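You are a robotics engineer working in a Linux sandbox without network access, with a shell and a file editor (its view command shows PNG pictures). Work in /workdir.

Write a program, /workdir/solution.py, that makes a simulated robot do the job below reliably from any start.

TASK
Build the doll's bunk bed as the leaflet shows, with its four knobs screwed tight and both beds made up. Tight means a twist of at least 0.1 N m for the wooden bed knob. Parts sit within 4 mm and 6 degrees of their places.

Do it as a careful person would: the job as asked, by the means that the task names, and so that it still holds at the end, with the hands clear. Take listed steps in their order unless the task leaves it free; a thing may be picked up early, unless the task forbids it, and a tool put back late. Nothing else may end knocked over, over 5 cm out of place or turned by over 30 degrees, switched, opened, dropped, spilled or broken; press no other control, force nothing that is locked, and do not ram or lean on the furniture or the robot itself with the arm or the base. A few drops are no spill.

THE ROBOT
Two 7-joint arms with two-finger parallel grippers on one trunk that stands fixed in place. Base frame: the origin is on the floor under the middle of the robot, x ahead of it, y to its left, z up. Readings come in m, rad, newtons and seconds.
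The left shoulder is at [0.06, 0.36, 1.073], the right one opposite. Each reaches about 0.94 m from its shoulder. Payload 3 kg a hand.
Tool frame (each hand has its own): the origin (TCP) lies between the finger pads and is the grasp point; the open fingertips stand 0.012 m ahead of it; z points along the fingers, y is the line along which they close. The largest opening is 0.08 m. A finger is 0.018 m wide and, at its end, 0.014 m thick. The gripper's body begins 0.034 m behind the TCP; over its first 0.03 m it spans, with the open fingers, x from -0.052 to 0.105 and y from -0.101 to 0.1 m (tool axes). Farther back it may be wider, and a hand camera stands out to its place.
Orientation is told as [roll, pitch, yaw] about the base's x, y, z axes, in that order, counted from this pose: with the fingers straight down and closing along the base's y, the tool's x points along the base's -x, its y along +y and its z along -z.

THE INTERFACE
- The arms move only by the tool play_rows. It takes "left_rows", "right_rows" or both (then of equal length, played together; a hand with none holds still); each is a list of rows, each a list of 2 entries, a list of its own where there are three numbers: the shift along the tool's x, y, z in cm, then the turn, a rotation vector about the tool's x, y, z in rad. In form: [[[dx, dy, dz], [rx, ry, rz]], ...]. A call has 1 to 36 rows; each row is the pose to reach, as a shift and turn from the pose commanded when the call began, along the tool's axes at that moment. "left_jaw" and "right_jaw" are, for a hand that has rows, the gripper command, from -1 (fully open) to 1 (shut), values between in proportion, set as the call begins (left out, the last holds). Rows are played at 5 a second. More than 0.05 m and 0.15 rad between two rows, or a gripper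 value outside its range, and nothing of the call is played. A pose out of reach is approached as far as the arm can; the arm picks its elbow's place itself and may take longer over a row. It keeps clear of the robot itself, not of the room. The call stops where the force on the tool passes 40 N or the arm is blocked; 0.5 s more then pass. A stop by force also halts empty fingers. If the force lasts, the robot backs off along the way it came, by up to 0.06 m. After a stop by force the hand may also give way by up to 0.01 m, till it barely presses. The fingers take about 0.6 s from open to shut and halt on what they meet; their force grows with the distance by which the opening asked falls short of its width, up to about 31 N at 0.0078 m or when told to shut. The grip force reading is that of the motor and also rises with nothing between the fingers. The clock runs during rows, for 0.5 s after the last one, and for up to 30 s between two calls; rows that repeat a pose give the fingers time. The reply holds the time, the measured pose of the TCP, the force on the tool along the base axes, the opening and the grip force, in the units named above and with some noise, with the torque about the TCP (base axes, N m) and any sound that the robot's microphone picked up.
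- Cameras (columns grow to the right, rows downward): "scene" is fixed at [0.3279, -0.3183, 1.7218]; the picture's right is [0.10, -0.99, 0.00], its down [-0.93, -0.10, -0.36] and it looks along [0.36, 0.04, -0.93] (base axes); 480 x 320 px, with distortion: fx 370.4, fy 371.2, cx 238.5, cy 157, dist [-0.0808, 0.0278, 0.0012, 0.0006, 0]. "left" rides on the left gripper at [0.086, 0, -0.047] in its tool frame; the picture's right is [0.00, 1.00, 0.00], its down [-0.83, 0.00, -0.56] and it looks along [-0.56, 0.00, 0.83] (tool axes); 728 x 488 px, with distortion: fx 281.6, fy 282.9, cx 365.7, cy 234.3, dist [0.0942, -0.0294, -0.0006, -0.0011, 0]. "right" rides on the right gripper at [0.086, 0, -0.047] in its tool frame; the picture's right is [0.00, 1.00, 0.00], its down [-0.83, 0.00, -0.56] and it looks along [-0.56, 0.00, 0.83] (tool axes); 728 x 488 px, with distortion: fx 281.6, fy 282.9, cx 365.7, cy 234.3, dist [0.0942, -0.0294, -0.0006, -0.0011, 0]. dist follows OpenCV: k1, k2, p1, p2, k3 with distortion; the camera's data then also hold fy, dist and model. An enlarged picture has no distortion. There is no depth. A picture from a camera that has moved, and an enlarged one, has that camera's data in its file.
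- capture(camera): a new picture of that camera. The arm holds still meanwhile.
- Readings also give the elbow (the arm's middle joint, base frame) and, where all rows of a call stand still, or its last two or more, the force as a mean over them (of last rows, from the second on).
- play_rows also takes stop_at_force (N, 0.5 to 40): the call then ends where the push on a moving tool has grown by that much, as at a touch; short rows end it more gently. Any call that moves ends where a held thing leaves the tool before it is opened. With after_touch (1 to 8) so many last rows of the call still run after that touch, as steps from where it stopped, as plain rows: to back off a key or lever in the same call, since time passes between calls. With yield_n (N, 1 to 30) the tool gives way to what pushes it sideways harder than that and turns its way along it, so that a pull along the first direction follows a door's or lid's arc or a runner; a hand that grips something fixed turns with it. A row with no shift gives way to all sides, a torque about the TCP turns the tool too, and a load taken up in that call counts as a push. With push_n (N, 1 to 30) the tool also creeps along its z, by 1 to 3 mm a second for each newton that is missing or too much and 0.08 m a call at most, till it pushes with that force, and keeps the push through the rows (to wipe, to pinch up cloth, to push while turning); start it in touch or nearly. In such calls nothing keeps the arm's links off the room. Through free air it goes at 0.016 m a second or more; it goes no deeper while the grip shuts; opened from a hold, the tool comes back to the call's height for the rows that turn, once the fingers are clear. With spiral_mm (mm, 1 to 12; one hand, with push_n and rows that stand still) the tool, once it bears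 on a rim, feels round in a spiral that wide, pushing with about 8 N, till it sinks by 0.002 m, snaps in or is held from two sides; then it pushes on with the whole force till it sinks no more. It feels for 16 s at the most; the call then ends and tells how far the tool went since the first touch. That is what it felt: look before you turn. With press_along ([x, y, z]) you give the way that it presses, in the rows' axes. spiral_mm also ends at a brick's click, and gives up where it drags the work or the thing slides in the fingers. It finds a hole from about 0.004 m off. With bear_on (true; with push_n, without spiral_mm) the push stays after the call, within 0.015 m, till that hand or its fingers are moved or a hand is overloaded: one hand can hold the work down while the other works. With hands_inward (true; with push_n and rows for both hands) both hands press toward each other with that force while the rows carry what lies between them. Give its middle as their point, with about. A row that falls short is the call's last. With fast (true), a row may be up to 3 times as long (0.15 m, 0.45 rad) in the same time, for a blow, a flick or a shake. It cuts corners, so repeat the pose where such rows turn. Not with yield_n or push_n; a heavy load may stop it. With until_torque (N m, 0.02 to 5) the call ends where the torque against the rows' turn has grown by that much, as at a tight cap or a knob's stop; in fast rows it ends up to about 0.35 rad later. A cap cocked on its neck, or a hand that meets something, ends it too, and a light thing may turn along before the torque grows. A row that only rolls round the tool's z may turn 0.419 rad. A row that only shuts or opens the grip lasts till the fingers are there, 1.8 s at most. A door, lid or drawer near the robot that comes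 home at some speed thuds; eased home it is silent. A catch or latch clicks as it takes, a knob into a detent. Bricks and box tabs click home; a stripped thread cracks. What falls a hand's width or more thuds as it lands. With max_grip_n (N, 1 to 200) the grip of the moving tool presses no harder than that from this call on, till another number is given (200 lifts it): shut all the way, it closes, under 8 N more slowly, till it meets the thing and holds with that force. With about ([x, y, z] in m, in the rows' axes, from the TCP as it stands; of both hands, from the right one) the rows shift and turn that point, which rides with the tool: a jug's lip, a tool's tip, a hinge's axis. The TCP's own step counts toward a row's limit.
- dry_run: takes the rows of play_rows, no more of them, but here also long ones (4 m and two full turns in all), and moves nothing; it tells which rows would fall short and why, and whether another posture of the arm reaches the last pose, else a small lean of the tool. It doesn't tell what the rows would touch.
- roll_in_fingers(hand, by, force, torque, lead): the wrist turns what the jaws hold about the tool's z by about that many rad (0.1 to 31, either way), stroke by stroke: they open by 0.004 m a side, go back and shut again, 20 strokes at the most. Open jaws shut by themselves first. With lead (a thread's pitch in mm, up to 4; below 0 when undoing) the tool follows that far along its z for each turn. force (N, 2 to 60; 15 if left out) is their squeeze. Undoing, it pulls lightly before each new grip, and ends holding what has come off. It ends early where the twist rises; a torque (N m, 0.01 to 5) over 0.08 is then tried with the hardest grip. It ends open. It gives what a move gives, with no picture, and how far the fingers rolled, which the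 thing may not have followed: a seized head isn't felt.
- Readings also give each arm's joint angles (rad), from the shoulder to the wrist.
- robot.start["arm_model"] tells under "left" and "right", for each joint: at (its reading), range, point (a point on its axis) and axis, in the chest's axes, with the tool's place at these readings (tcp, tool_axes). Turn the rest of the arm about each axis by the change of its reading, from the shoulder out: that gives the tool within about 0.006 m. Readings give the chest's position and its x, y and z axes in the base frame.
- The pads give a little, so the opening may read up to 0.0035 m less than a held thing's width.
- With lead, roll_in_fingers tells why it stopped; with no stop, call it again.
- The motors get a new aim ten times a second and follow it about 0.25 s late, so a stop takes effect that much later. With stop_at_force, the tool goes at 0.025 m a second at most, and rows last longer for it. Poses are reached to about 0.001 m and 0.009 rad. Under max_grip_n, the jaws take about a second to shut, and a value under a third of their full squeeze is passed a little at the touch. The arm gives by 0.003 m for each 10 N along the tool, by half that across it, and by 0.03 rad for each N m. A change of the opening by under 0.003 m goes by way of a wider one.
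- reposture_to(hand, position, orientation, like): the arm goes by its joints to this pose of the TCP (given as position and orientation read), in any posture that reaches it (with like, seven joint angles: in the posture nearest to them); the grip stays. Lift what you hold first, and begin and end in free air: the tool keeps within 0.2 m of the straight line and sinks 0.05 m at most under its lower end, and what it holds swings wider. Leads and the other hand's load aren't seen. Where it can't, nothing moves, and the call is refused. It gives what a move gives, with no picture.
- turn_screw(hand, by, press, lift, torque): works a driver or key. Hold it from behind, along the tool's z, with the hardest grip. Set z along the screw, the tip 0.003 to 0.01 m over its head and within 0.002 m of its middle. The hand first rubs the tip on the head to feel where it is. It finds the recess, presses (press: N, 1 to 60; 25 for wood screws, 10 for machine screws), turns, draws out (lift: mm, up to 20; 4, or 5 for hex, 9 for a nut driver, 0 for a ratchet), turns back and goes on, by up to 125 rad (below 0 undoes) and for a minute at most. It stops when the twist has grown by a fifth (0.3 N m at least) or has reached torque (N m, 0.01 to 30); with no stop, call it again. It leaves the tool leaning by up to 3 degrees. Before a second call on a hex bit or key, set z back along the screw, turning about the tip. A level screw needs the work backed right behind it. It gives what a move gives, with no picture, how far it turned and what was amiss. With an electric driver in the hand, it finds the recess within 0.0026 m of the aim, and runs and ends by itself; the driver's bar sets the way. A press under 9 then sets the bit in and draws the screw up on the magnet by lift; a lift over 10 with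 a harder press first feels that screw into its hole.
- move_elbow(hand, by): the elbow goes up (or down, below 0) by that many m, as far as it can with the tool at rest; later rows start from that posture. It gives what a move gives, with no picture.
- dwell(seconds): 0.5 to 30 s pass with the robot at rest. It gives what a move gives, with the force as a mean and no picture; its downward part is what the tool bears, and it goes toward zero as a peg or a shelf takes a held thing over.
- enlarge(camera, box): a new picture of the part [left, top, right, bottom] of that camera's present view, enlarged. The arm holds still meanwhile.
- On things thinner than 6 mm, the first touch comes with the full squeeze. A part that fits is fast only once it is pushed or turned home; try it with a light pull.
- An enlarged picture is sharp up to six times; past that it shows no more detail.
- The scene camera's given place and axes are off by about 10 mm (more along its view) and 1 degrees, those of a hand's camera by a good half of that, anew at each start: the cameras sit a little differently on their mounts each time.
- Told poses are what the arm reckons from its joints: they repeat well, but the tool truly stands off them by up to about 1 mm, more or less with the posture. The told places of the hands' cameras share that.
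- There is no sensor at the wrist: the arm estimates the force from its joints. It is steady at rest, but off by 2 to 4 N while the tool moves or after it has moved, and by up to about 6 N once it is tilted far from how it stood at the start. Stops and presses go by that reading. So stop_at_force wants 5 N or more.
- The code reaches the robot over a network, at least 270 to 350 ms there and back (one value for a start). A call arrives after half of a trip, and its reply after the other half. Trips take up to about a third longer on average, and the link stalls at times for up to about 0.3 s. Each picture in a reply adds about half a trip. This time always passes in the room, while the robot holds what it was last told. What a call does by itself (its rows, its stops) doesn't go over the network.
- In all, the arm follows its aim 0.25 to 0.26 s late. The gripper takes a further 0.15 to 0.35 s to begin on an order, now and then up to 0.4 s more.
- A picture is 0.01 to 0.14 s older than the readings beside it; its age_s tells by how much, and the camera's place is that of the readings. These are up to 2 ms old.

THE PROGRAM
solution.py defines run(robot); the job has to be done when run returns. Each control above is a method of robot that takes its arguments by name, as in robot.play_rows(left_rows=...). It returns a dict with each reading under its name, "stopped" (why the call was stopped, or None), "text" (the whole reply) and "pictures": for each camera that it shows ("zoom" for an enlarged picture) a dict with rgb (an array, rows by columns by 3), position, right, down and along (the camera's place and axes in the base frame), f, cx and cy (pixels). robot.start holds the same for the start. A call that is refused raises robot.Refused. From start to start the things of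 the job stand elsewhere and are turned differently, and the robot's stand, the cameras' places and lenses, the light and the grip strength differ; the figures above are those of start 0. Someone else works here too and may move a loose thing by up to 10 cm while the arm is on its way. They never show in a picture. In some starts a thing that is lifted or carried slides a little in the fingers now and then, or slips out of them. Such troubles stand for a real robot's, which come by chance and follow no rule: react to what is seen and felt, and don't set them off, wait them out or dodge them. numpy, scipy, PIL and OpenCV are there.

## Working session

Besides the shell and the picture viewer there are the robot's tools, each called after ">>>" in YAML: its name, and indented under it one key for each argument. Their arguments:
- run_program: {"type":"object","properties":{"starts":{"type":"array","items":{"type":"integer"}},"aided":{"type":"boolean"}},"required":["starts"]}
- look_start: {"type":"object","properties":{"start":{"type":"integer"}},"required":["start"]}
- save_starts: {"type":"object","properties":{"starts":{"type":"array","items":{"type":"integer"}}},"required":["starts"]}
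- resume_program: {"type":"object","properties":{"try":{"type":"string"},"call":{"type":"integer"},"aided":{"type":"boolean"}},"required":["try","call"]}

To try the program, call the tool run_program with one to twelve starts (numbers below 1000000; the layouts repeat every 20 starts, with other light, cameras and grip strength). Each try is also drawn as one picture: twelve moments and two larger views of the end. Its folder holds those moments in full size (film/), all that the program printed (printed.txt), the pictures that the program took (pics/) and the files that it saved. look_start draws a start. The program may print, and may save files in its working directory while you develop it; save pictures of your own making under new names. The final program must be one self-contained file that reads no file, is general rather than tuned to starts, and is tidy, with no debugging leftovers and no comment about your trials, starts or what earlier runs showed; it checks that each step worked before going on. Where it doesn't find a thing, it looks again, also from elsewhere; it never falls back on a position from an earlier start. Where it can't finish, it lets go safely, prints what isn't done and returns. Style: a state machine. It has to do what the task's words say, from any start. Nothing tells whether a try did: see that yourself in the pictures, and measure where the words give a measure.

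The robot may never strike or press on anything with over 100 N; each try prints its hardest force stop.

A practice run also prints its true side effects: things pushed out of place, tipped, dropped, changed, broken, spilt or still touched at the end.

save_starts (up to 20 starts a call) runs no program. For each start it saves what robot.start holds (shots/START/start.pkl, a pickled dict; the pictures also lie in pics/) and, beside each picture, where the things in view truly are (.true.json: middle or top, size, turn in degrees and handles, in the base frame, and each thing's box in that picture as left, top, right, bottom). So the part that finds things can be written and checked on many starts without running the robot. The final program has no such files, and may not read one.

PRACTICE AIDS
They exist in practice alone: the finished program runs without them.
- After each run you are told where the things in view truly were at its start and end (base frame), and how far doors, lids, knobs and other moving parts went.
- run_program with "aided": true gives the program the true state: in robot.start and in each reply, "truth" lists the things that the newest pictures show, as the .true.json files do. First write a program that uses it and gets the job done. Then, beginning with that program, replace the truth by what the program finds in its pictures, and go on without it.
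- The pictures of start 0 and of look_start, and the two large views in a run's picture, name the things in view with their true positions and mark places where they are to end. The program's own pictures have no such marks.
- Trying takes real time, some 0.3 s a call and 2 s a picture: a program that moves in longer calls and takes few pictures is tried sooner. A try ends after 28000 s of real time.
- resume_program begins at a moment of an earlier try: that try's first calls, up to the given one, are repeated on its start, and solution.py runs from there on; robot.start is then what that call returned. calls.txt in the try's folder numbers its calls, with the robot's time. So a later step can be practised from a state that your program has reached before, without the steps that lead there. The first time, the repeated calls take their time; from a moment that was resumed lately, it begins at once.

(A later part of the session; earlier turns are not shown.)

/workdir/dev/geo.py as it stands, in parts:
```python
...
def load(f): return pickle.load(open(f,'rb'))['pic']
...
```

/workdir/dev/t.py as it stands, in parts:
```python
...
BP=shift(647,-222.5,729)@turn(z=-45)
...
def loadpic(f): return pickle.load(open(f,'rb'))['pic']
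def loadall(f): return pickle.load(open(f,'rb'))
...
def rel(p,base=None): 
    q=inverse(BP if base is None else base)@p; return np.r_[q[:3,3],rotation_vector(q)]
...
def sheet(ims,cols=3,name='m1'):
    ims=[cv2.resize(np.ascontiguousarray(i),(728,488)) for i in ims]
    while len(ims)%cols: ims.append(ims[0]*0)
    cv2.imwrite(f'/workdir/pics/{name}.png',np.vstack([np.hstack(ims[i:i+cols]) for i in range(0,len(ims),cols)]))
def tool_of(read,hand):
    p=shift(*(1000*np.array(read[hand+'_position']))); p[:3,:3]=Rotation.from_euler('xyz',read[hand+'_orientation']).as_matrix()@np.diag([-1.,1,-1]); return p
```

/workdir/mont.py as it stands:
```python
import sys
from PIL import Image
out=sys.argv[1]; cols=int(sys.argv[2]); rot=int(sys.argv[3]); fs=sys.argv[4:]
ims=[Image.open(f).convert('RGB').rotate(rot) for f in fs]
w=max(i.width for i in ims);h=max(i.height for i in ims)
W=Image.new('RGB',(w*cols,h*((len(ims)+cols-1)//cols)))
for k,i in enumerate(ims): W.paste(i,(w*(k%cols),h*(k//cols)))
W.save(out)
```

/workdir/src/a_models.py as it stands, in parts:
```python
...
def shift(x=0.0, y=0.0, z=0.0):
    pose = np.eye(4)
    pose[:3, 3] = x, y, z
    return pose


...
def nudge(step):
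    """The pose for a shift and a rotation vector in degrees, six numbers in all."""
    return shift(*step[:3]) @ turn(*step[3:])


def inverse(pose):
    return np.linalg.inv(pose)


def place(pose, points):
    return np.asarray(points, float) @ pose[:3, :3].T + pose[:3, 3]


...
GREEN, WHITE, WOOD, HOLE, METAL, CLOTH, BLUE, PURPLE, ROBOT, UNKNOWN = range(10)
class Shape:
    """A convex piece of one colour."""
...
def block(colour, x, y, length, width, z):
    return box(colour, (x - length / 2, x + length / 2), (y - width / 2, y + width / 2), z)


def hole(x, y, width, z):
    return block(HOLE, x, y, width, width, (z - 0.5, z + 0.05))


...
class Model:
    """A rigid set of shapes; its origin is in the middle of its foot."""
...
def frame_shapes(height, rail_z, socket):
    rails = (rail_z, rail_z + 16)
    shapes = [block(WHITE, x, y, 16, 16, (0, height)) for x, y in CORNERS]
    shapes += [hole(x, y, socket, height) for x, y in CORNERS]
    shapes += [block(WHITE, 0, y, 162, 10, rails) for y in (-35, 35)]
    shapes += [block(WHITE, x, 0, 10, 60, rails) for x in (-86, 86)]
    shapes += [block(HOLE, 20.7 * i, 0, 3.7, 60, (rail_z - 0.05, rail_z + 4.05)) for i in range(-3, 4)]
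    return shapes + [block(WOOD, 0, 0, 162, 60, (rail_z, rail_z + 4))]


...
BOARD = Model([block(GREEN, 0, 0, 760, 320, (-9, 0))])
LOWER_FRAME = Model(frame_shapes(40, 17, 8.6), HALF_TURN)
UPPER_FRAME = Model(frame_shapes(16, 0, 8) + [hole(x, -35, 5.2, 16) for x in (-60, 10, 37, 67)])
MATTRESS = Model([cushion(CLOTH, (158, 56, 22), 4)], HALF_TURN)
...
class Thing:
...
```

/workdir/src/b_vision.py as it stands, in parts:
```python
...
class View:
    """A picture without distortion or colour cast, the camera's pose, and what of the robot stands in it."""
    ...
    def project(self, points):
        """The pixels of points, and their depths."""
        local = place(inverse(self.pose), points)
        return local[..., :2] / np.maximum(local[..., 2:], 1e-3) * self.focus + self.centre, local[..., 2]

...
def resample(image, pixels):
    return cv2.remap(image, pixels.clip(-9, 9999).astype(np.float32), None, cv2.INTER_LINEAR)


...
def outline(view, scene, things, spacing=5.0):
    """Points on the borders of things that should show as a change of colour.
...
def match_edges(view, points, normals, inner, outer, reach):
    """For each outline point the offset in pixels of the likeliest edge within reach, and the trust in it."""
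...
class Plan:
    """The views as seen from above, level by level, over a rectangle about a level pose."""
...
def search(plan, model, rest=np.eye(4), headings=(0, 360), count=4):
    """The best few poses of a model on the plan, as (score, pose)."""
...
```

View /workdir/pics/m1.png

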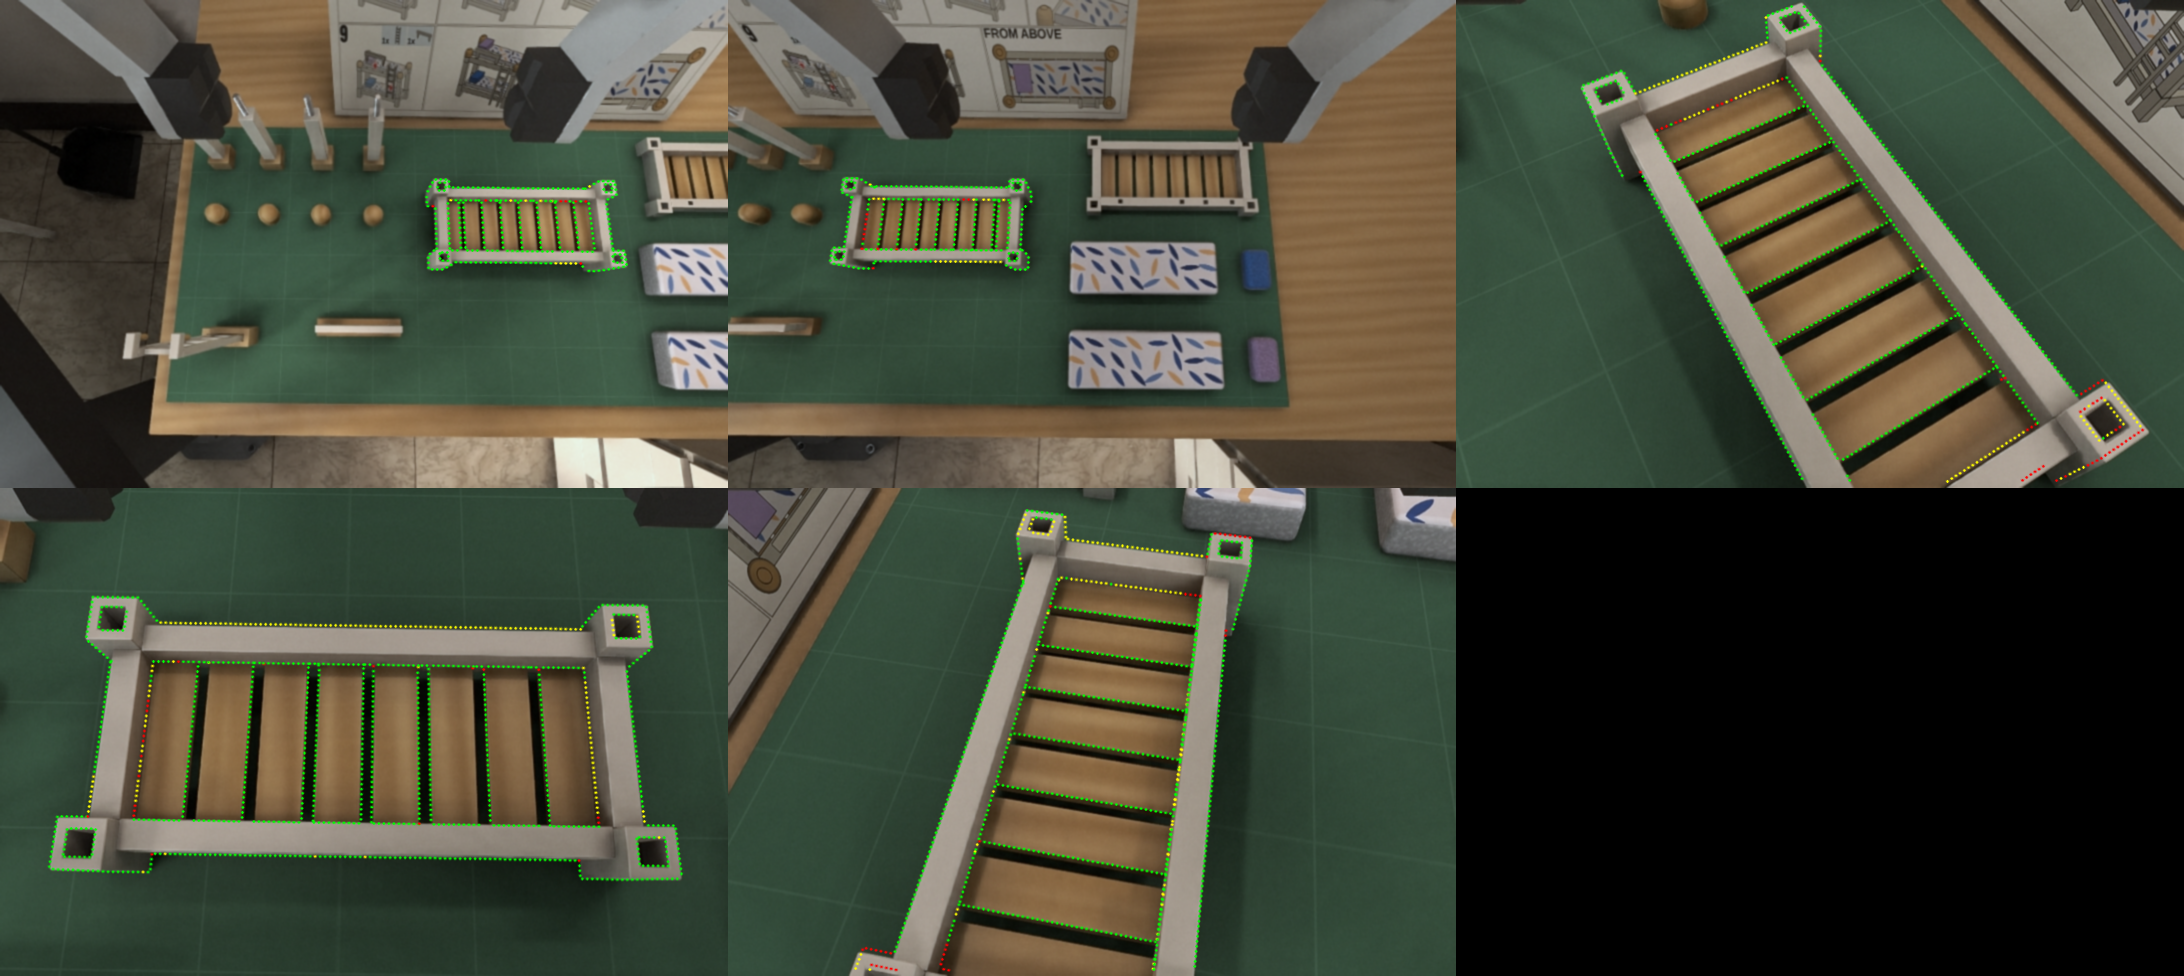

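```bash
cd /workdir; cat > dev/v5.py <<'E'
exec(open('/workdir/dev/t.py').read())
cal=pickle.load(open('/workdir/dev/cal.pkl','rb'))
c=np.load('/workdir/dev/c0.npy'); cal[0]=nudge(np.r_[c[:3]*1000,np.degrees(c[3:])])
which=sys.argv[1]
def mk(P):
    H=P['H']
    sh=[block(WHITE,x,y,P['blk'],P['blk'],(0,H)) for x,y in CORNERS]+[hole(x,y,P['sock'],H) for x,y in CORNERS]
    r=(P['r0'],P['r1'])
    sh+=[box(WHITE,(-81,81),(s*P['yi'],s*P['yo']),r) for s in (-1,1)]+[box(WHITE,(s*P['xi'],s*P['xo']),(-30,30),r) for s in (-1,1)]
    sh+=[block(HOLE,P['pitch']*i,0,P['gap'],2*P['yi'],(P['st']-0.3,P['st']+0.05)) for i in range(-3,4)]
    sh+=[block(WOOD,0,0,2*P['xi'],2*P['yi'],(P['st']-4,P['st']))]
    if which=='upper': sh+=[hole(P['h%d'%i],P['hy'],P['hw'],P['r1']) for i in range(4)]
    return Model(sh)
if which=='lower':
    P=dict(H=40,blk=16,sock=8.6,r0=17,r1=33,yi=30,yo=40,xi=81,xo=91,pitch=20.7,gap=3.7,st=21)
    V=[View(loadpic(f'/workdir/runs/012_start{s}/{n}.pkl'),cal[s]) for s in (2,4) for n in ('c0z','c1z','c2z')]+[View(loadpic(f'/workdir/runs/004_start0/{n}.pkl'),cal[0]) for n in ('lower_0','lowers_0')]
    p0=BP@shift(0,30)
else:
    P=dict(H=16,blk=16,sock=8,r0=0,r1=16,yi=30,yo=40,xi=81,xo=91,pitch=20.7,gap=3.7,st=4,h0=-60,h1=10,h2=37,h3=67,hy=-35,hw=5.2)
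    V=[View(loadpic(f'/workdir/runs/012_start{s}/{n}.pkl'),cal[s]) for s in (2,4) for n in ('uf','ma')]+[View(loadpic(f'/workdir/runs/004_start0/{n}.pkl'),cal[0]) for n in ('upper_0','upper_1','upper_2')]
    p0=BP@shift(260,95)
board=Thing('b',BOARD,BP); poses=[p0]*len(V)
def cost(P,keep=False):
    M=mk(P); tot=[]
    for k,v in enumerate(V):
        t=Thing('l',M,poses[k]); 
        fit([v],[board],[t],(5,5,5,1,1,1),2 if keep else 0.6)
        if keep: poses[k]=t.pose
        o=outline(v,[board,t],[t],3); off,tr=match_edges(v,*o,0.8); g=off*v.project(o[0])[1]/v.focus[0]
        g=np.where(tr>0.2,g,1.0); tot.append(np.mean(np.minimum(np.abs(g),1.0)))
    return np.mean(tot)
for step in (0.6,0.3):
    best=cost(P,True); best=cost(P)
    for k in P:
        if k in('H',): continue
        st=step*(0.2 if k=='pitch' else 1)
        for sg in (1,-1):
            imp=False
            while True:
                Q=dict(P); Q[k]=round(P[k]+sg*st,2); c=cost(Q)
                if c<best-0.0005: best=c;P=Q;imp=True
                else: break
            if imp: break
    print(round(best,3),P,flush=True)
E
(OMP_NUM_THREADS=1 OPENBLAS_NUM_THREADS=1 python dev/v5.py lower > /tmp/l.txt &  OMP_NUM_THREADS=1 OPENBLAS_NUM_THREADS=1 python dev/v5.py upper > /tmp/u.txt; wait); cat /tmp/l.txt /tmp/u.txt
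```

```text
0.208 {'H': 40, 'blk': 16.6, 'sock': 6.8, 'r0': 17.6, 'r1': 31.8, 'yi': 30, 'yo': 40, 'xi': 81, 'xo': 91.6, 'pitch': 20.7, 'gap': 4.3, 'st': 21}
0.19 {'H': 40, 'blk': 16.3, 'sock': 7.7, 'r0': 17.0, 'r1': 31.8, 'yi': 30, 'yo': 40, 'xi': 81.9, 'xo': 91.6, 'pitch': 20.7, 'gap': 4.3, 'st': 21}
0.257 {'H': 16, 'blk': 16, 'sock': 8, 'r0': 1.2, 'r1': 15.4, 'yi': 30, 'yo': 40, 'xi': 81, 'xo': 91, 'pitch': 20.7, 'gap': 4.3, 'st': 4.6, 'h0': -59.4, 'h1': 11.2, 'h2': 38.2, 'h3': 68.2, 'hy': -35, 'hw': 4.6}
0.197 {'H': 16, 'blk': 16, 'sock': 7.4, 'r0': 0.9, 'r1': 15.7, 'yi': 29.7, 'yo': 39.7, 'xi': 81.3, 'xo': 91.3, 'pitch': 20.64, 'gap': 4.6, 'st': 4.9, 'h0': -59.4, 'h1': 11.2, 'h2': 38.2, 'h3': 68.2, 'hy': -34.7, 'hw': 4.9}
```

```bash
cd /workdir; python - <<'E'
p='src/a_models.py'; s=open(p).read()
s=s.replace("block(HOLE, 20.7 * i, 0, 3.7, 60, (rail_z - 0.05, rail_z + 4.05))","block(HOLE, 20.7 * i, 0, 4.2, 60, (rail_z + 4.7, rail_z + 5.05))").replace("(rail_z, rail_z + 4))]","(rail_z, rail_z + 5))]").replace("frame_shapes(40, 17, 8.6)","frame_shapes(40, 16, 8.6)")
open(p,'w').write(s)
E
cat > dev/v6.py <<'E'
exec(open('/workdir/dev/t.py').read())
cal=pickle.load(open('/workdir/dev/cal.pkl','rb'))
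c=np.load('/workdir/dev/c0.npy'); cal[0]=nudge(np.r_[c[:3]*1000,np.degrees(c[3:])])
board=Thing('b',BOARD,BP); ims=[]
for f,s in (('004_start0/upper_0',0),('012_start2/uf',2),('012_start4/ma',4),('004_start0/upper_2',0),('004_start0/upper_1',0)):
    v=View(loadpic(f'/workdir/runs/{f}.pkl'),cal[s]); t=Thing('u',UPPER_FRAME,BP@shift(260,95))
    print(fit([v],[board],[t],(5,5,5,1,1,1),2),rel(t.pose))
    X,Y=np.meshgrid(np.arange(-100,100,.1),np.arange(-22,-50,-.1)); P=place(t.pose,np.dstack([X,Y,X*0+16]))
    im=np.ascontiguousarray(resample(v.rgb,v.project(P)[0]).clip(0,255).astype(np.uint8))
    def rect(x,y,w,h): cv2.rectangle(im,(round((x-w/2+100)*10),round((-22-y-h/2)*10)),(round((x+w/2+100)*10),round((-22-y+h/2)*10)),(255,0,0),1)
    for x in (-60,10,37,67): rect(x,-35,5.2,5.2)
    for x in (-89,89): rect(x,-38,8,8); rect(x,-38,16,16)
    rect(0,-35,162,10); ims.append(im[:,:,::-1])
cv2.imwrite('/workdir/pics/m1.png',np.vstack(ims))
E
python dev/v6.py
```

```text
0.963777490297542 [260.52  95.65  -1.44  -0.35  -0.1   -0.07]
0.9160220994475138 [259.49  96.04   0.7   -0.67   0.35   0.25]
0.817351598173516 [259.33  95.25   2.17   0.3   -0.07   0.19]
0.9177377892030848 [261.03  96.01  -2.67  -0.77  -0.43  -0.28]
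0.9128491620111732 [260.28  95.9    0.02   0.64  -0.03  -0.01]
```

View /workdir/pics/m1.png

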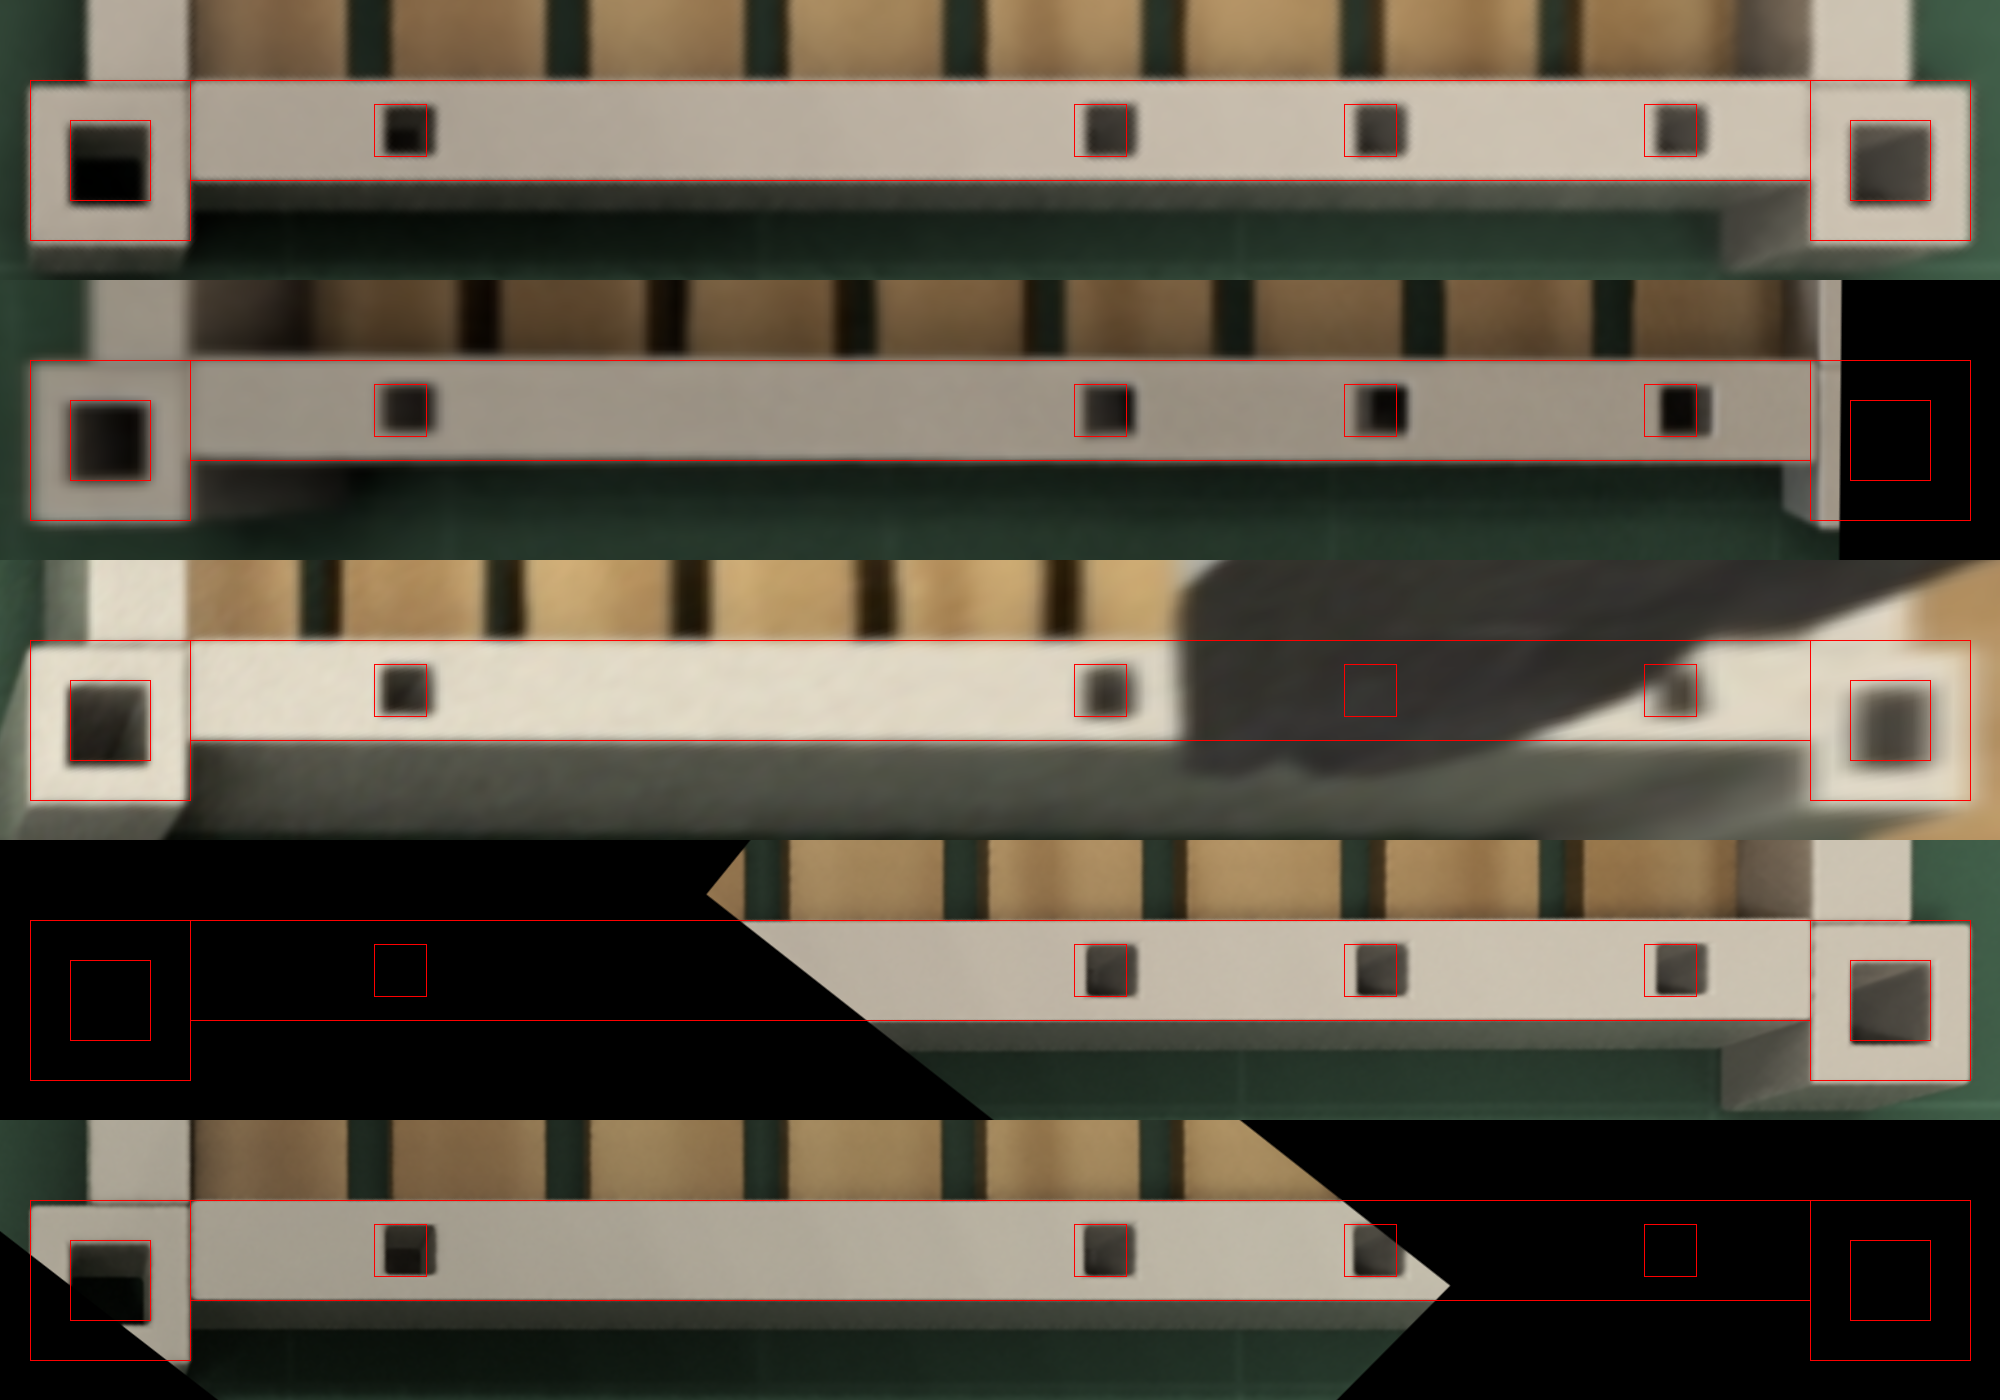

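```bash
cd /workdir; sed -i 's/hole(x, -35, 5.2, 16) for x in (-60, 10, 37, 67)/hole(x, -35, 5, 16) for x in (-59, 11, 38, 68)/' src/a_models.py; python dev/v4.py | grep -E "cal|c1z|c2z"; cat >> src/a_models.py <<'E'


# ---------------------------------------------------------------- shape of a hand, in its tool frame

def finger_shapes(opening):
    shapes = []
    for side in (-1, 1):
        tip, knuckle, root = ([(x, side * (opening / 2 + y), z) for x in (-half, half) for y in span]
                              for half, span, z in ((9, (0, 14), 12), (10, (0, 18), -10), (11, (3, 30), -36)))
        shapes += [Shape(ROBOT, tip + knuckle), Shape(ROBOT, knuckle + root)]
    return shapes
E
cat > dev/v7.py <<'E'
exec(open('/workdir/dev/t.py').read())
cal=pickle.load(open('/workdir/dev/cal.pkl','rb'))
c=np.load('/workdir/dev/c0.npy'); cal[0]=nudge(np.r_[c[:3]*1000,np.degrees(c[3:])])
ims=[]
for f,s in (('012_start1/o1',1),('012_start17/o1',17),('005_start0/q2',0),('007_start0/f2',0),('010_start0/l1',0),('008_start0/k1',0)):
    d=loadall(f'/workdir/runs/{f}.pkl'); v=View(d['pic'],cal[s])
    T=tool_of(d['read'],'right') if 'right_position' in d['read'] else None
    if T is None:
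        M=shift(86,0,-47); M[:3,:3]=np.array([[0,1,0],[-.8264,0,-.563],[-.563,0,.8264]]).T; T=v.told@inverse(M); w=80
        print(f,'no read',list(d['read']))
        w={'q2':13.4,'f2':9.5,'l1':5.3,'k1':21.4}.get(f.split('/')[1],80)
    else: w=d['read']['right_gripper_width']*1000
    im=np.ascontiguousarray(v.rgb.clip(0,255).astype(np.uint8))
    for sh in finger_shapes(w):
        px=v.project(place(T,sh.corners))[0]; cv2.polylines(im,[cv2.convexHull(px.astype(np.int32))],True,(255,0,0))
    ims.append(im[::-1,::-1,::-1])
sheet(ims)
E
python dev/v7.py
```

```text
    c1z 0.66 0.94 [ -3.94  29.66 -10.81  -1.03   0.2    0.07]
    c2z 0.62 0.97 [  3.92  33.44 -11.26  -0.37  -0.48  -0.04]
  cal [ -3.35   1.99 -11.09  -0.05  -0.02   0.06] [-0.45 29.34  0.43  0.    0.   -0.02] 0.19 2.3
    c1z 0.67 0.95 [-4.45 27.73  3.25 -0.77 -0.03  0.16]
    c2z 0.62 0.97 [-2.59 33.19  1.89 -0.27 -0.95 -0.01]
  cal [-5.28  1.69  2.98  0.29  0.3   0.04] [-0.4  29.45  0.58  0.    0.    0.15] 0.22 2.1
    c1z 0.67 0.94 [ 0.49 29.36 -5.69 -1.05  0.35  0.19]
    c2z 0.6 0.97 [ 0.42 29.49 -6.46 -0.16 -0.3   0.17]
  cal [ 2.51  2.46 -5.8  -0.1  -0.21  0.05] [-1.09 31.03  0.69  0.    0.    0.09] 0.17 1.6
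    c1z 0.65 0.94 [ 2.66 33.31 -0.47 -0.7  -0.03  0.29]
    c2z 0.66 0.97 [ 5.8  28.57  0.2  -0.52 -0.7   0.09]
  cal [ 1.29 -2.48 -2.11  0.32  0.09  0.26] [ 0.8  29.59  0.47  0.    0.    0.04] 0.18 1.8
    c1z 0.59 0.93 [ 1.01 32.5   3.51 -1.22 -0.45  0.28]
    c2z 0.62 0.94 [ 2.36 28.8   2.9  -1.07  0.01 -0.05]
  cal [-1.39 -5.81  2.48 -0.53  0.62  0.32] [ 0.04 29.88 -0.01  0.    0.    0.11] 0.2 2.2
    c1z 0.64 0.95 [ 1.1  25.04  8.92 -0.85  0.22 -0.56]
    c2z 0.59 0.96 [-5.66 27.97  5.57  0.09 -0.44 -0.67]
  cal [ 0.53  2.55  9.24  0.14  0.09 -0.69] [ 0.37 29.87  0.29  0.    0.    0.09] 0.22 2.3
012_start1/o1 no read ['stopped', 'text', 'taken', 'truth']
012_start17/o1 no read ['stopped', 'text', 'taken', 'truth']
005_start0/q2 no read ['stopped', 'text', 'taken']
007_start0/f2 no read ['stopped', 'text', 'taken']
010_start0/l1 no read ['stopped', 'text', 'taken', 'truth']
008_start0/k1 no read ['stopped', 'text', 'taken']
```

View /workdir/pics/m1.png

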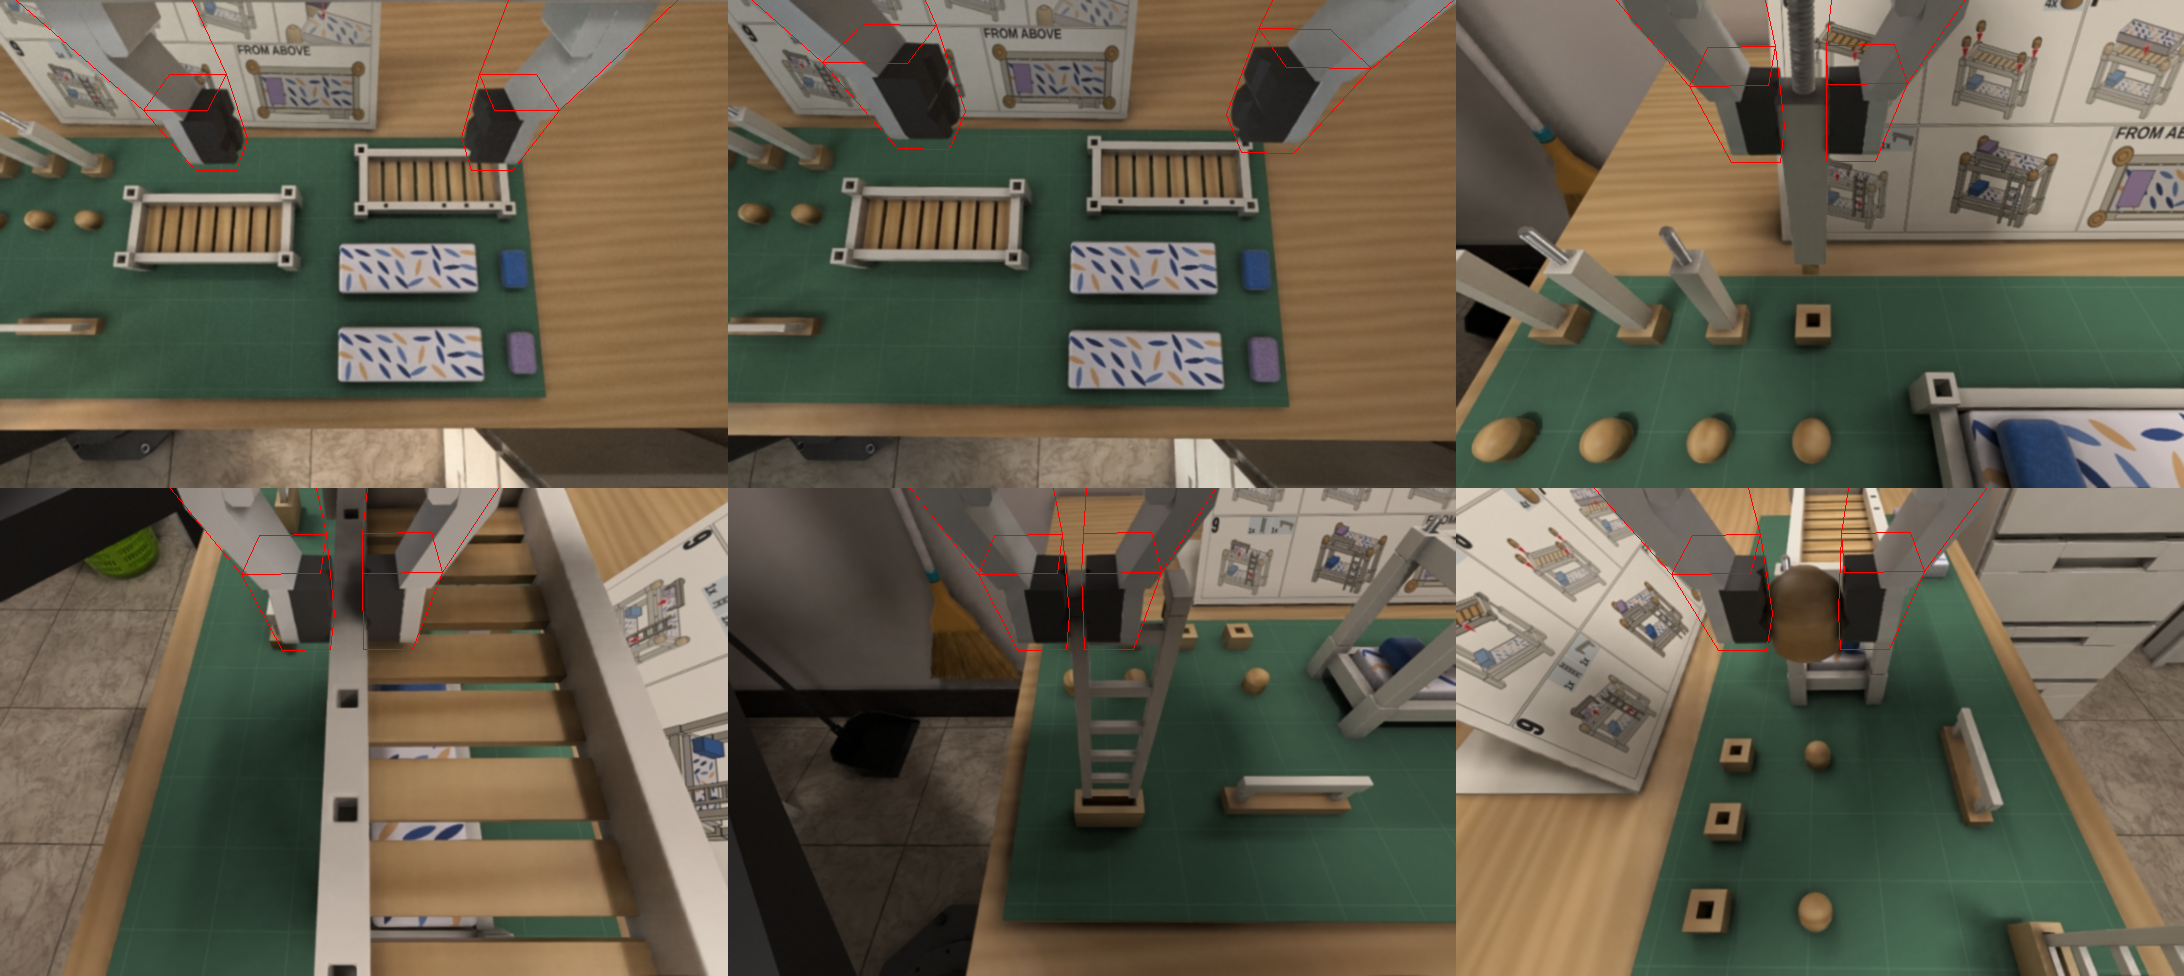

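```bash
cd /workdir; cat > dev/v8.py <<'E'
exec(open('/workdir/dev/t.py').read())
cal=pickle.load(open('/workdir/dev/cal.pkl','rb'))
M=shift(86,0,-47); M[:3,:3]=np.array([[0,1,0],[-.8264,0,-.563],[-.563,0,.8264]]).T
def mkview(f,s,w=80):
    v=View(loadpic(f),cal[s]); v.screens=[Thing('hand',Model(finger_shapes(w)),v.told@inverse(M))]; return v
def comp(a,b,z): return Model(a.shapes+[Shape(s.colour,s.corners+(0,0,z)) for s in b.shapes])
if __name__=='__main__':
  for s in (1,16,17):
    V=[mkview(f'/workdir/runs/012_start{s}/{n}.pkl',s) for n in ('o0','o1')]
    board=Thing('b',BOARD,BP); scene=[board]
    for name,m,n,hd in (('lower',LOWER_FRAME,1,180),('upper',UPPER_FRAME,1,360),('matt',MATTRESS,2,180),('blue',BLUE_PILLOW,1,180),('purple',PURPLE_PILLOW,1,180),('ladder',comp(LADDER_HOLDER,LADDER,0),1,360),('rail',comp(RAIL_HOLDER,GUARD_RAIL,2),1,180),('post',comp(POST_HOLDER,POST,2),4,90),('knob',KNOB,4,1)):
        t=time.time(); c=search(Plan(V,BP,(380,160),scene[1:]),m,headings=(0,hd),count=n+2); out=[]
        for sc,p in c:
            th=Thing(name,m,p); sup=fit(V,scene,[th],ON_A_LEVEL,4); out.append((sc*sup,sc,sup,th))
        out.sort(key=lambda x:-x[0]); scene+=[o[3] for o in out[:n]]
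        print(s,name,round(time.time()-t,1),' | '.join(f'{o[1]:.2f} {o[2]:.2f} {rel(o[3].pose)[[0,1,5]].round(1)}' for o in out))
E
python dev/v8.py
```

```text
1 lower 1.3 0.77 0.89 [ -0.5  29.5 180. ] | 0.57 0.53 [  20.1   29.5 -180. ] | 0.63 0.40 [259.3  89.5 180. ]
1 upper 1.5 0.63 0.88 [ 260.3   94.7 -180. ] | 0.47 0.60 [ 281.    94.7 -180. ] | 0.49 0.49 [219.1  94.6  -0. ]
1 matt 0.4 0.80 1.00 [ 225.3 -111.4    0. ] | 0.74 0.99 [ 225.4  -15.5 -179.9] | 0.68 0.60 [ 195.  -111.4    0. ] | 0.63 0.59 [ 283.   -15.4 -180. ]
1 blue 0.2 0.88 0.87 [352.3 -15.8 180. ] | 0.45 0.38 [ 352.2  -33.3 -179.9] | 0.47 0.22 [352.3   2.7   0.1]
1 purple 0.2 0.85 0.96 [ 352.3 -111.4  179. ] | 0.44 0.16 [348.4 -88.6  16.5] | 0.41 0.12 [ 345.9 -130.3  139.1]
1 ladder 1.2 0.56 0.69 [-311.7  -95.9  179.6] | 0.55 0.61 [-185.1  -75.5    0. ] | 0.58 0.56 [-155.5  -75.5   -0.3]
1 rail 0.6 0.77 0.95 [-175.5  -81.3 -179.9] | 0.58 0.75 [-192.8  -81.2  179.4] | 0.56 0.55 [-148.   -81.2    0.8]
1 post 0.6 0.71 0.88 [-160.5  114.3   -0.6] | 0.67 0.75 [-220.5  114.6   -1.6] | 0.63 0.79 [-281.2  115.6   -0.4] | 0.42 0.33 [-54.7 160.1  60.8] | 0.42 0.32 [ 41.3 160.7  41.4] | 0.44 0.20 [-212.4  158.5   82.1]
1 knob 0.2 0.83 1.00 [-280.9   44.6    0. ] | 0.86 0.92 [-341.2   44.7    0.1] | 0.90 0.86 [-162.4   44.5    0.1] | 0.86 0.79 [-222.9   44.7    0.1] | 0.50 0.13 [382.7 -77.8   0. ] | 0.52 0.12 [-376.1 -160.3    0. ]
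16 lower 1.0 0.75 0.82 [   0.1   29.9 -179.9] | 0.70 0.38 [ 259.5   90.4 -179.9] | 0.55 0.47 [  20.7   29.9 -179.9]
16 upper 1.1 0.69 0.83 [ 260.3   95.8 -179.9] | 0.51 0.54 [ 280.9   96.  -179.9] | 0.51 0.51 [239.7  95.9   0.2]
16 matt 0.3 0.84 1.00 [ 225.7 -110.2    0.2] | 0.73 0.97 [ 225.5  -14.5 -179.8] | 0.71 0.56 [ 195.4 -110.3    0.3] | 0.64 0.52 [283.1 -14.5 179.9]
16 blue 0.2 0.87 0.71 [ 352.6  -14.3 -179.7] | 0.43 0.17 [352.6   1.8   0.5] | 0.44 0.16 [352.5 -35.1 179.7]
16 purple 0.2 0.84 0.78 [ 352.7 -109.7 -179.9] | 0.41 0.22 [ 352.8 -126.7  179.9] | 0.41 0.19 [352.5 -94.4   1.1]
16 ladder 0.9 0.60 0.71 [-310.4  -95.8  180. ] | 0.60 0.62 [-183.9  -75.4    0.1] | 0.62 0.54 [-154.2  -75.3    0.2]
16 rail 0.4 0.74 0.95 [-174.7  -80.9 -179.8] | 0.55 0.73 [-195.2  -80.6  179.3] | 0.55 0.54 [-146.3  -80.6    0.8]
16 post 0.5 0.66 0.80 [-159.8  114.1   -0.4] | 0.65 0.79 [-280.1  115.2    0. ] | 0.65 0.71 [-219.9  114.5    2.8] | 0.53 0.87 [-340.4  115.2   -1.1] | 0.40 0.20 [158.  164.4  10.5] | 0.42 0.06 [-371.6 -149.    -0.7]
16 knob 0.2 0.84 1.00 [-340.5   44.7    0.1] | 0.83 1.00 [-280.2   44.7    0.1] | 0.90 0.83 [-159.8   44.1    0.2] | 0.85 0.70 [-222.5   44.6   -0. ] | 0.50 0.20 [381.3  82.4  -0. ] | 0.50 0.07 [380.  123.4  -0.1]
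17 lower 1.0 0.75 0.90 [  -0.1   30.  -180. ] | 0.57 0.53 [  20.5   30.1 -180. ] | 0.68 0.37 [ 259.5   90.4 -179.8]
17 upper 1.1 0.70 0.91 [260.6  95.7   0.1] | 0.48 0.57 [ 281.2   95.8 -179.8] | 0.51 0.53 [239.9  95.7   0.2]
17 matt 0.3 0.83 1.00 [ 226.  -110.4    0.2] | 0.76 0.99 [ 225.9  -14.5 -179.7] | 0.65 0.61 [196.4 -14.6   0.3] | 0.70 0.57 [ 198.9 -110.5    0.2]
17 blue 0.2 0.88 0.88 [ 353.2  -14.6 -180. ] | 0.46 0.24 [353.2 -35.5 179.5] | 0.45 0.17 [353.2   7.6   0.3]
17 purple 0.2 0.84 0.96 [ 353.2 -110.1    0.5] | 0.43 0.41 [ 353.3 -121.8  180. ] | 0.42 0.23 [351.4 -84.6   8.1]
17 ladder 0.9 0.57 0.67 [-310.3  -95.9 -179.8] | 0.54 0.58 [-155.   -85.3  179.9] | 0.50 0.48 [-194.   -85.6 -179.9]
17 rail 0.4 0.74 0.84 [-174.1  -81.1 -179.5] | 0.56 0.75 [-192.2  -80.9  179.4] | 0.54 0.48 [-147.1  -80.7    1.5]
17 post 0.5 0.71 0.79 [-159.6  114.5   -0.5] | 0.69 0.80 [-219.7  115.1   -0.2] | 0.66 0.81 [-280.2  115.5    0.6] | 0.45 0.37 [-49.1 157.7  61.1] | 0.45 0.19 [-194.7  156.7   10.6] | 0.45 0.18 [ 63.1 155.9  61.5]
17 knob 0.2 0.84 1.00 [-340.1   44.6    0.3] | 0.85 0.86 [-279.9   44.7    0.4] | 0.91 0.70 [-161.8   44.7    0.2] | 0.83 0.65 [-222.4   44.8    0.8] | 0.52 0.22 [-373.9 -161.9   -0.1] | 0.49 0.13 [377.9  82.2  -0.1]
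```

```bash
cd /workdir; cat dev/e6.py | head -70; cat runs/008_start0/printed.txt | cut -c1-330 | head -60
```

```text
def Q(u,v,z):
    a=np.radians(0.6); return P(1.9+u*np.cos(a)-v*np.sin(a),27.75+u*np.sin(a)+v*np.cos(a),z)
def run(robot):
    h=A(robot)
    T=np.array([0.5,-0.15,1.05])
    p,R=look(T+[0,0,0.1],0.45,np.radians(-90),np.radians(12))
    h.go(T,R0,right_jaw=-1)
    h.move('left',p,R)
    h.shot('dummy')
    pic=h.cap('left','h0'); zoomat(h,'left',pic,T+[0,0,0.11],330,'h0z')
    h.go(T,rz(np.pi/2)@R0)
    pic=h.cap('left','h1'); zoomat(h,'left',pic,T+[0,0,0.11],330,'h1z')
    R=TR(0)
    h.go(P(-220,45,220),R,right_jaw=jaw(0.04)); h.go(P(-220,45,50),R); h.go(P(-220,45,15),R); h.grip(0,max_grip_n=20); h.rep('knob'); h.shot('k0',P(-220,45,10),200); h.up(190); h.shot('k1',P(-220,45,185),200)
    R=TR(90)
    h.go(Q(-89,38,190),R); h.go(Q(-89,38,139+15+5),R); h.shot('k2',Q(-89,38,139),200)
    h.go(Q(-89,38,131+15-1),R,step=0.004,stop_at_force=6); h.rep('on'); h.shot('k3',Q(-89,38,139),200)
    for i in range(3):
        r=h.call('roll_in_fingers',hand='right',by=31,force=15,torque=0.14,lead=1.0); h.rep('roll')
        h.shot(f'k4{i}',Q(-89,38,139),200)
move left err [-0.0004 -0.0003  0.0005] [-0.0005  0.0029 -0.003 ] q [1.236, -0.688, -0.852, 2.145, 0.206, 1.152, -1.203]
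knob t 264.0 p [-220.55   45.33   16.  ] F [-0.3, 0.6, -0.2] T [-0.13, 0.01, 0.24] w 0.0214 17.9 stop  | []
on t 275.3 p [-87.26  65.48 153.2 ] F [-0.9, 0.0, 0.9] T [0.02, -0.04, 0.16] w 0.0214 17.9 stop stopped in row 4 (right hand): the force on the tool changed by as much as was asked; the  | []
roll t 339.9 p [-87.89  63.85 149.9 ] F [-0.6, 2.0, -0.3] T [-0.17, 0.05, -0.01] w 0.0344 0.1 stop  | ['fingers rolled: 18.326', 'strokes: 7']
roll t 402.6 p [-88.74  63.29 146.6 ] F [-0.7, 0.7, 0.1] T [0.03, -0.07, -0.1] w 0.0338 0.1 stop  | ['fingers rolled: 15.708', 'strokes: 6']
roll t 460.6 p [-88.25  62.79 146.6 ] F [-0.1, 0.5, 0.2] T [-0.01, -0.01, 0.0] w 0.0332 0.1 stop the twist at the wrist rose to the torque asked for | ['fingers rolled: 7.802', 'strokes: 6', 'stopped: the twist at the wrist rose to the torque asked for']
```

```bash
cd /workdir; python mont.py pics/m1.png 2 180 runs/004_start0/leaf_0.png runs/004_start0/leaf_1.png runs/004_start0/leaf_2.png runs/004_start0/leaf.png; cat dev/e7.py | head -50
```

```text
def Q(u,v,z):
    a=np.radians(0.6); return P(1.9+u*np.cos(a)-v*np.sin(a),27.75+u*np.sin(a)+v*np.cos(a),z)
def run(robot):
    h=A(robot)
    R=TR(90)
    h.go(Q(89,-38,190),R); h.go(Q(89,-38,139+15+5),R); 
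    h.go(Q(89,-38,131+15-1),R,step=0.004,stop_at_force=6); h.rep('on')
    RL=TR(0,-20)
    h.move('left',Q(-186,0,300),RL,left_jaw=1); h.move('left',Q(-91,0,160),RL)
    r=h.move('left',Q(-91,0,135),RL,step=0.004,stop_at_force=6); print(inb(r['left_position']))
    r=h.call('play_rows',left_rows=[[[0,0,0],[0,0,0]]]*6,push_n=10,bear_on=True,press_along=list(RL.T@[0,0,-1])); print(r['text'])
    h.cap('left','l0')
    for i in range(4):
        r=h.call('roll_in_fingers',hand='right',by=31,force=15,torque=0.05,lead=1.0); h.rep('roll'); print(r['right_orientation'],r['right_joint angles'],r['left_ft_force'])
        if r['stopped']: break
    h.shot('k4',Q(89,-38,139),200)
    print(r['text'])
```

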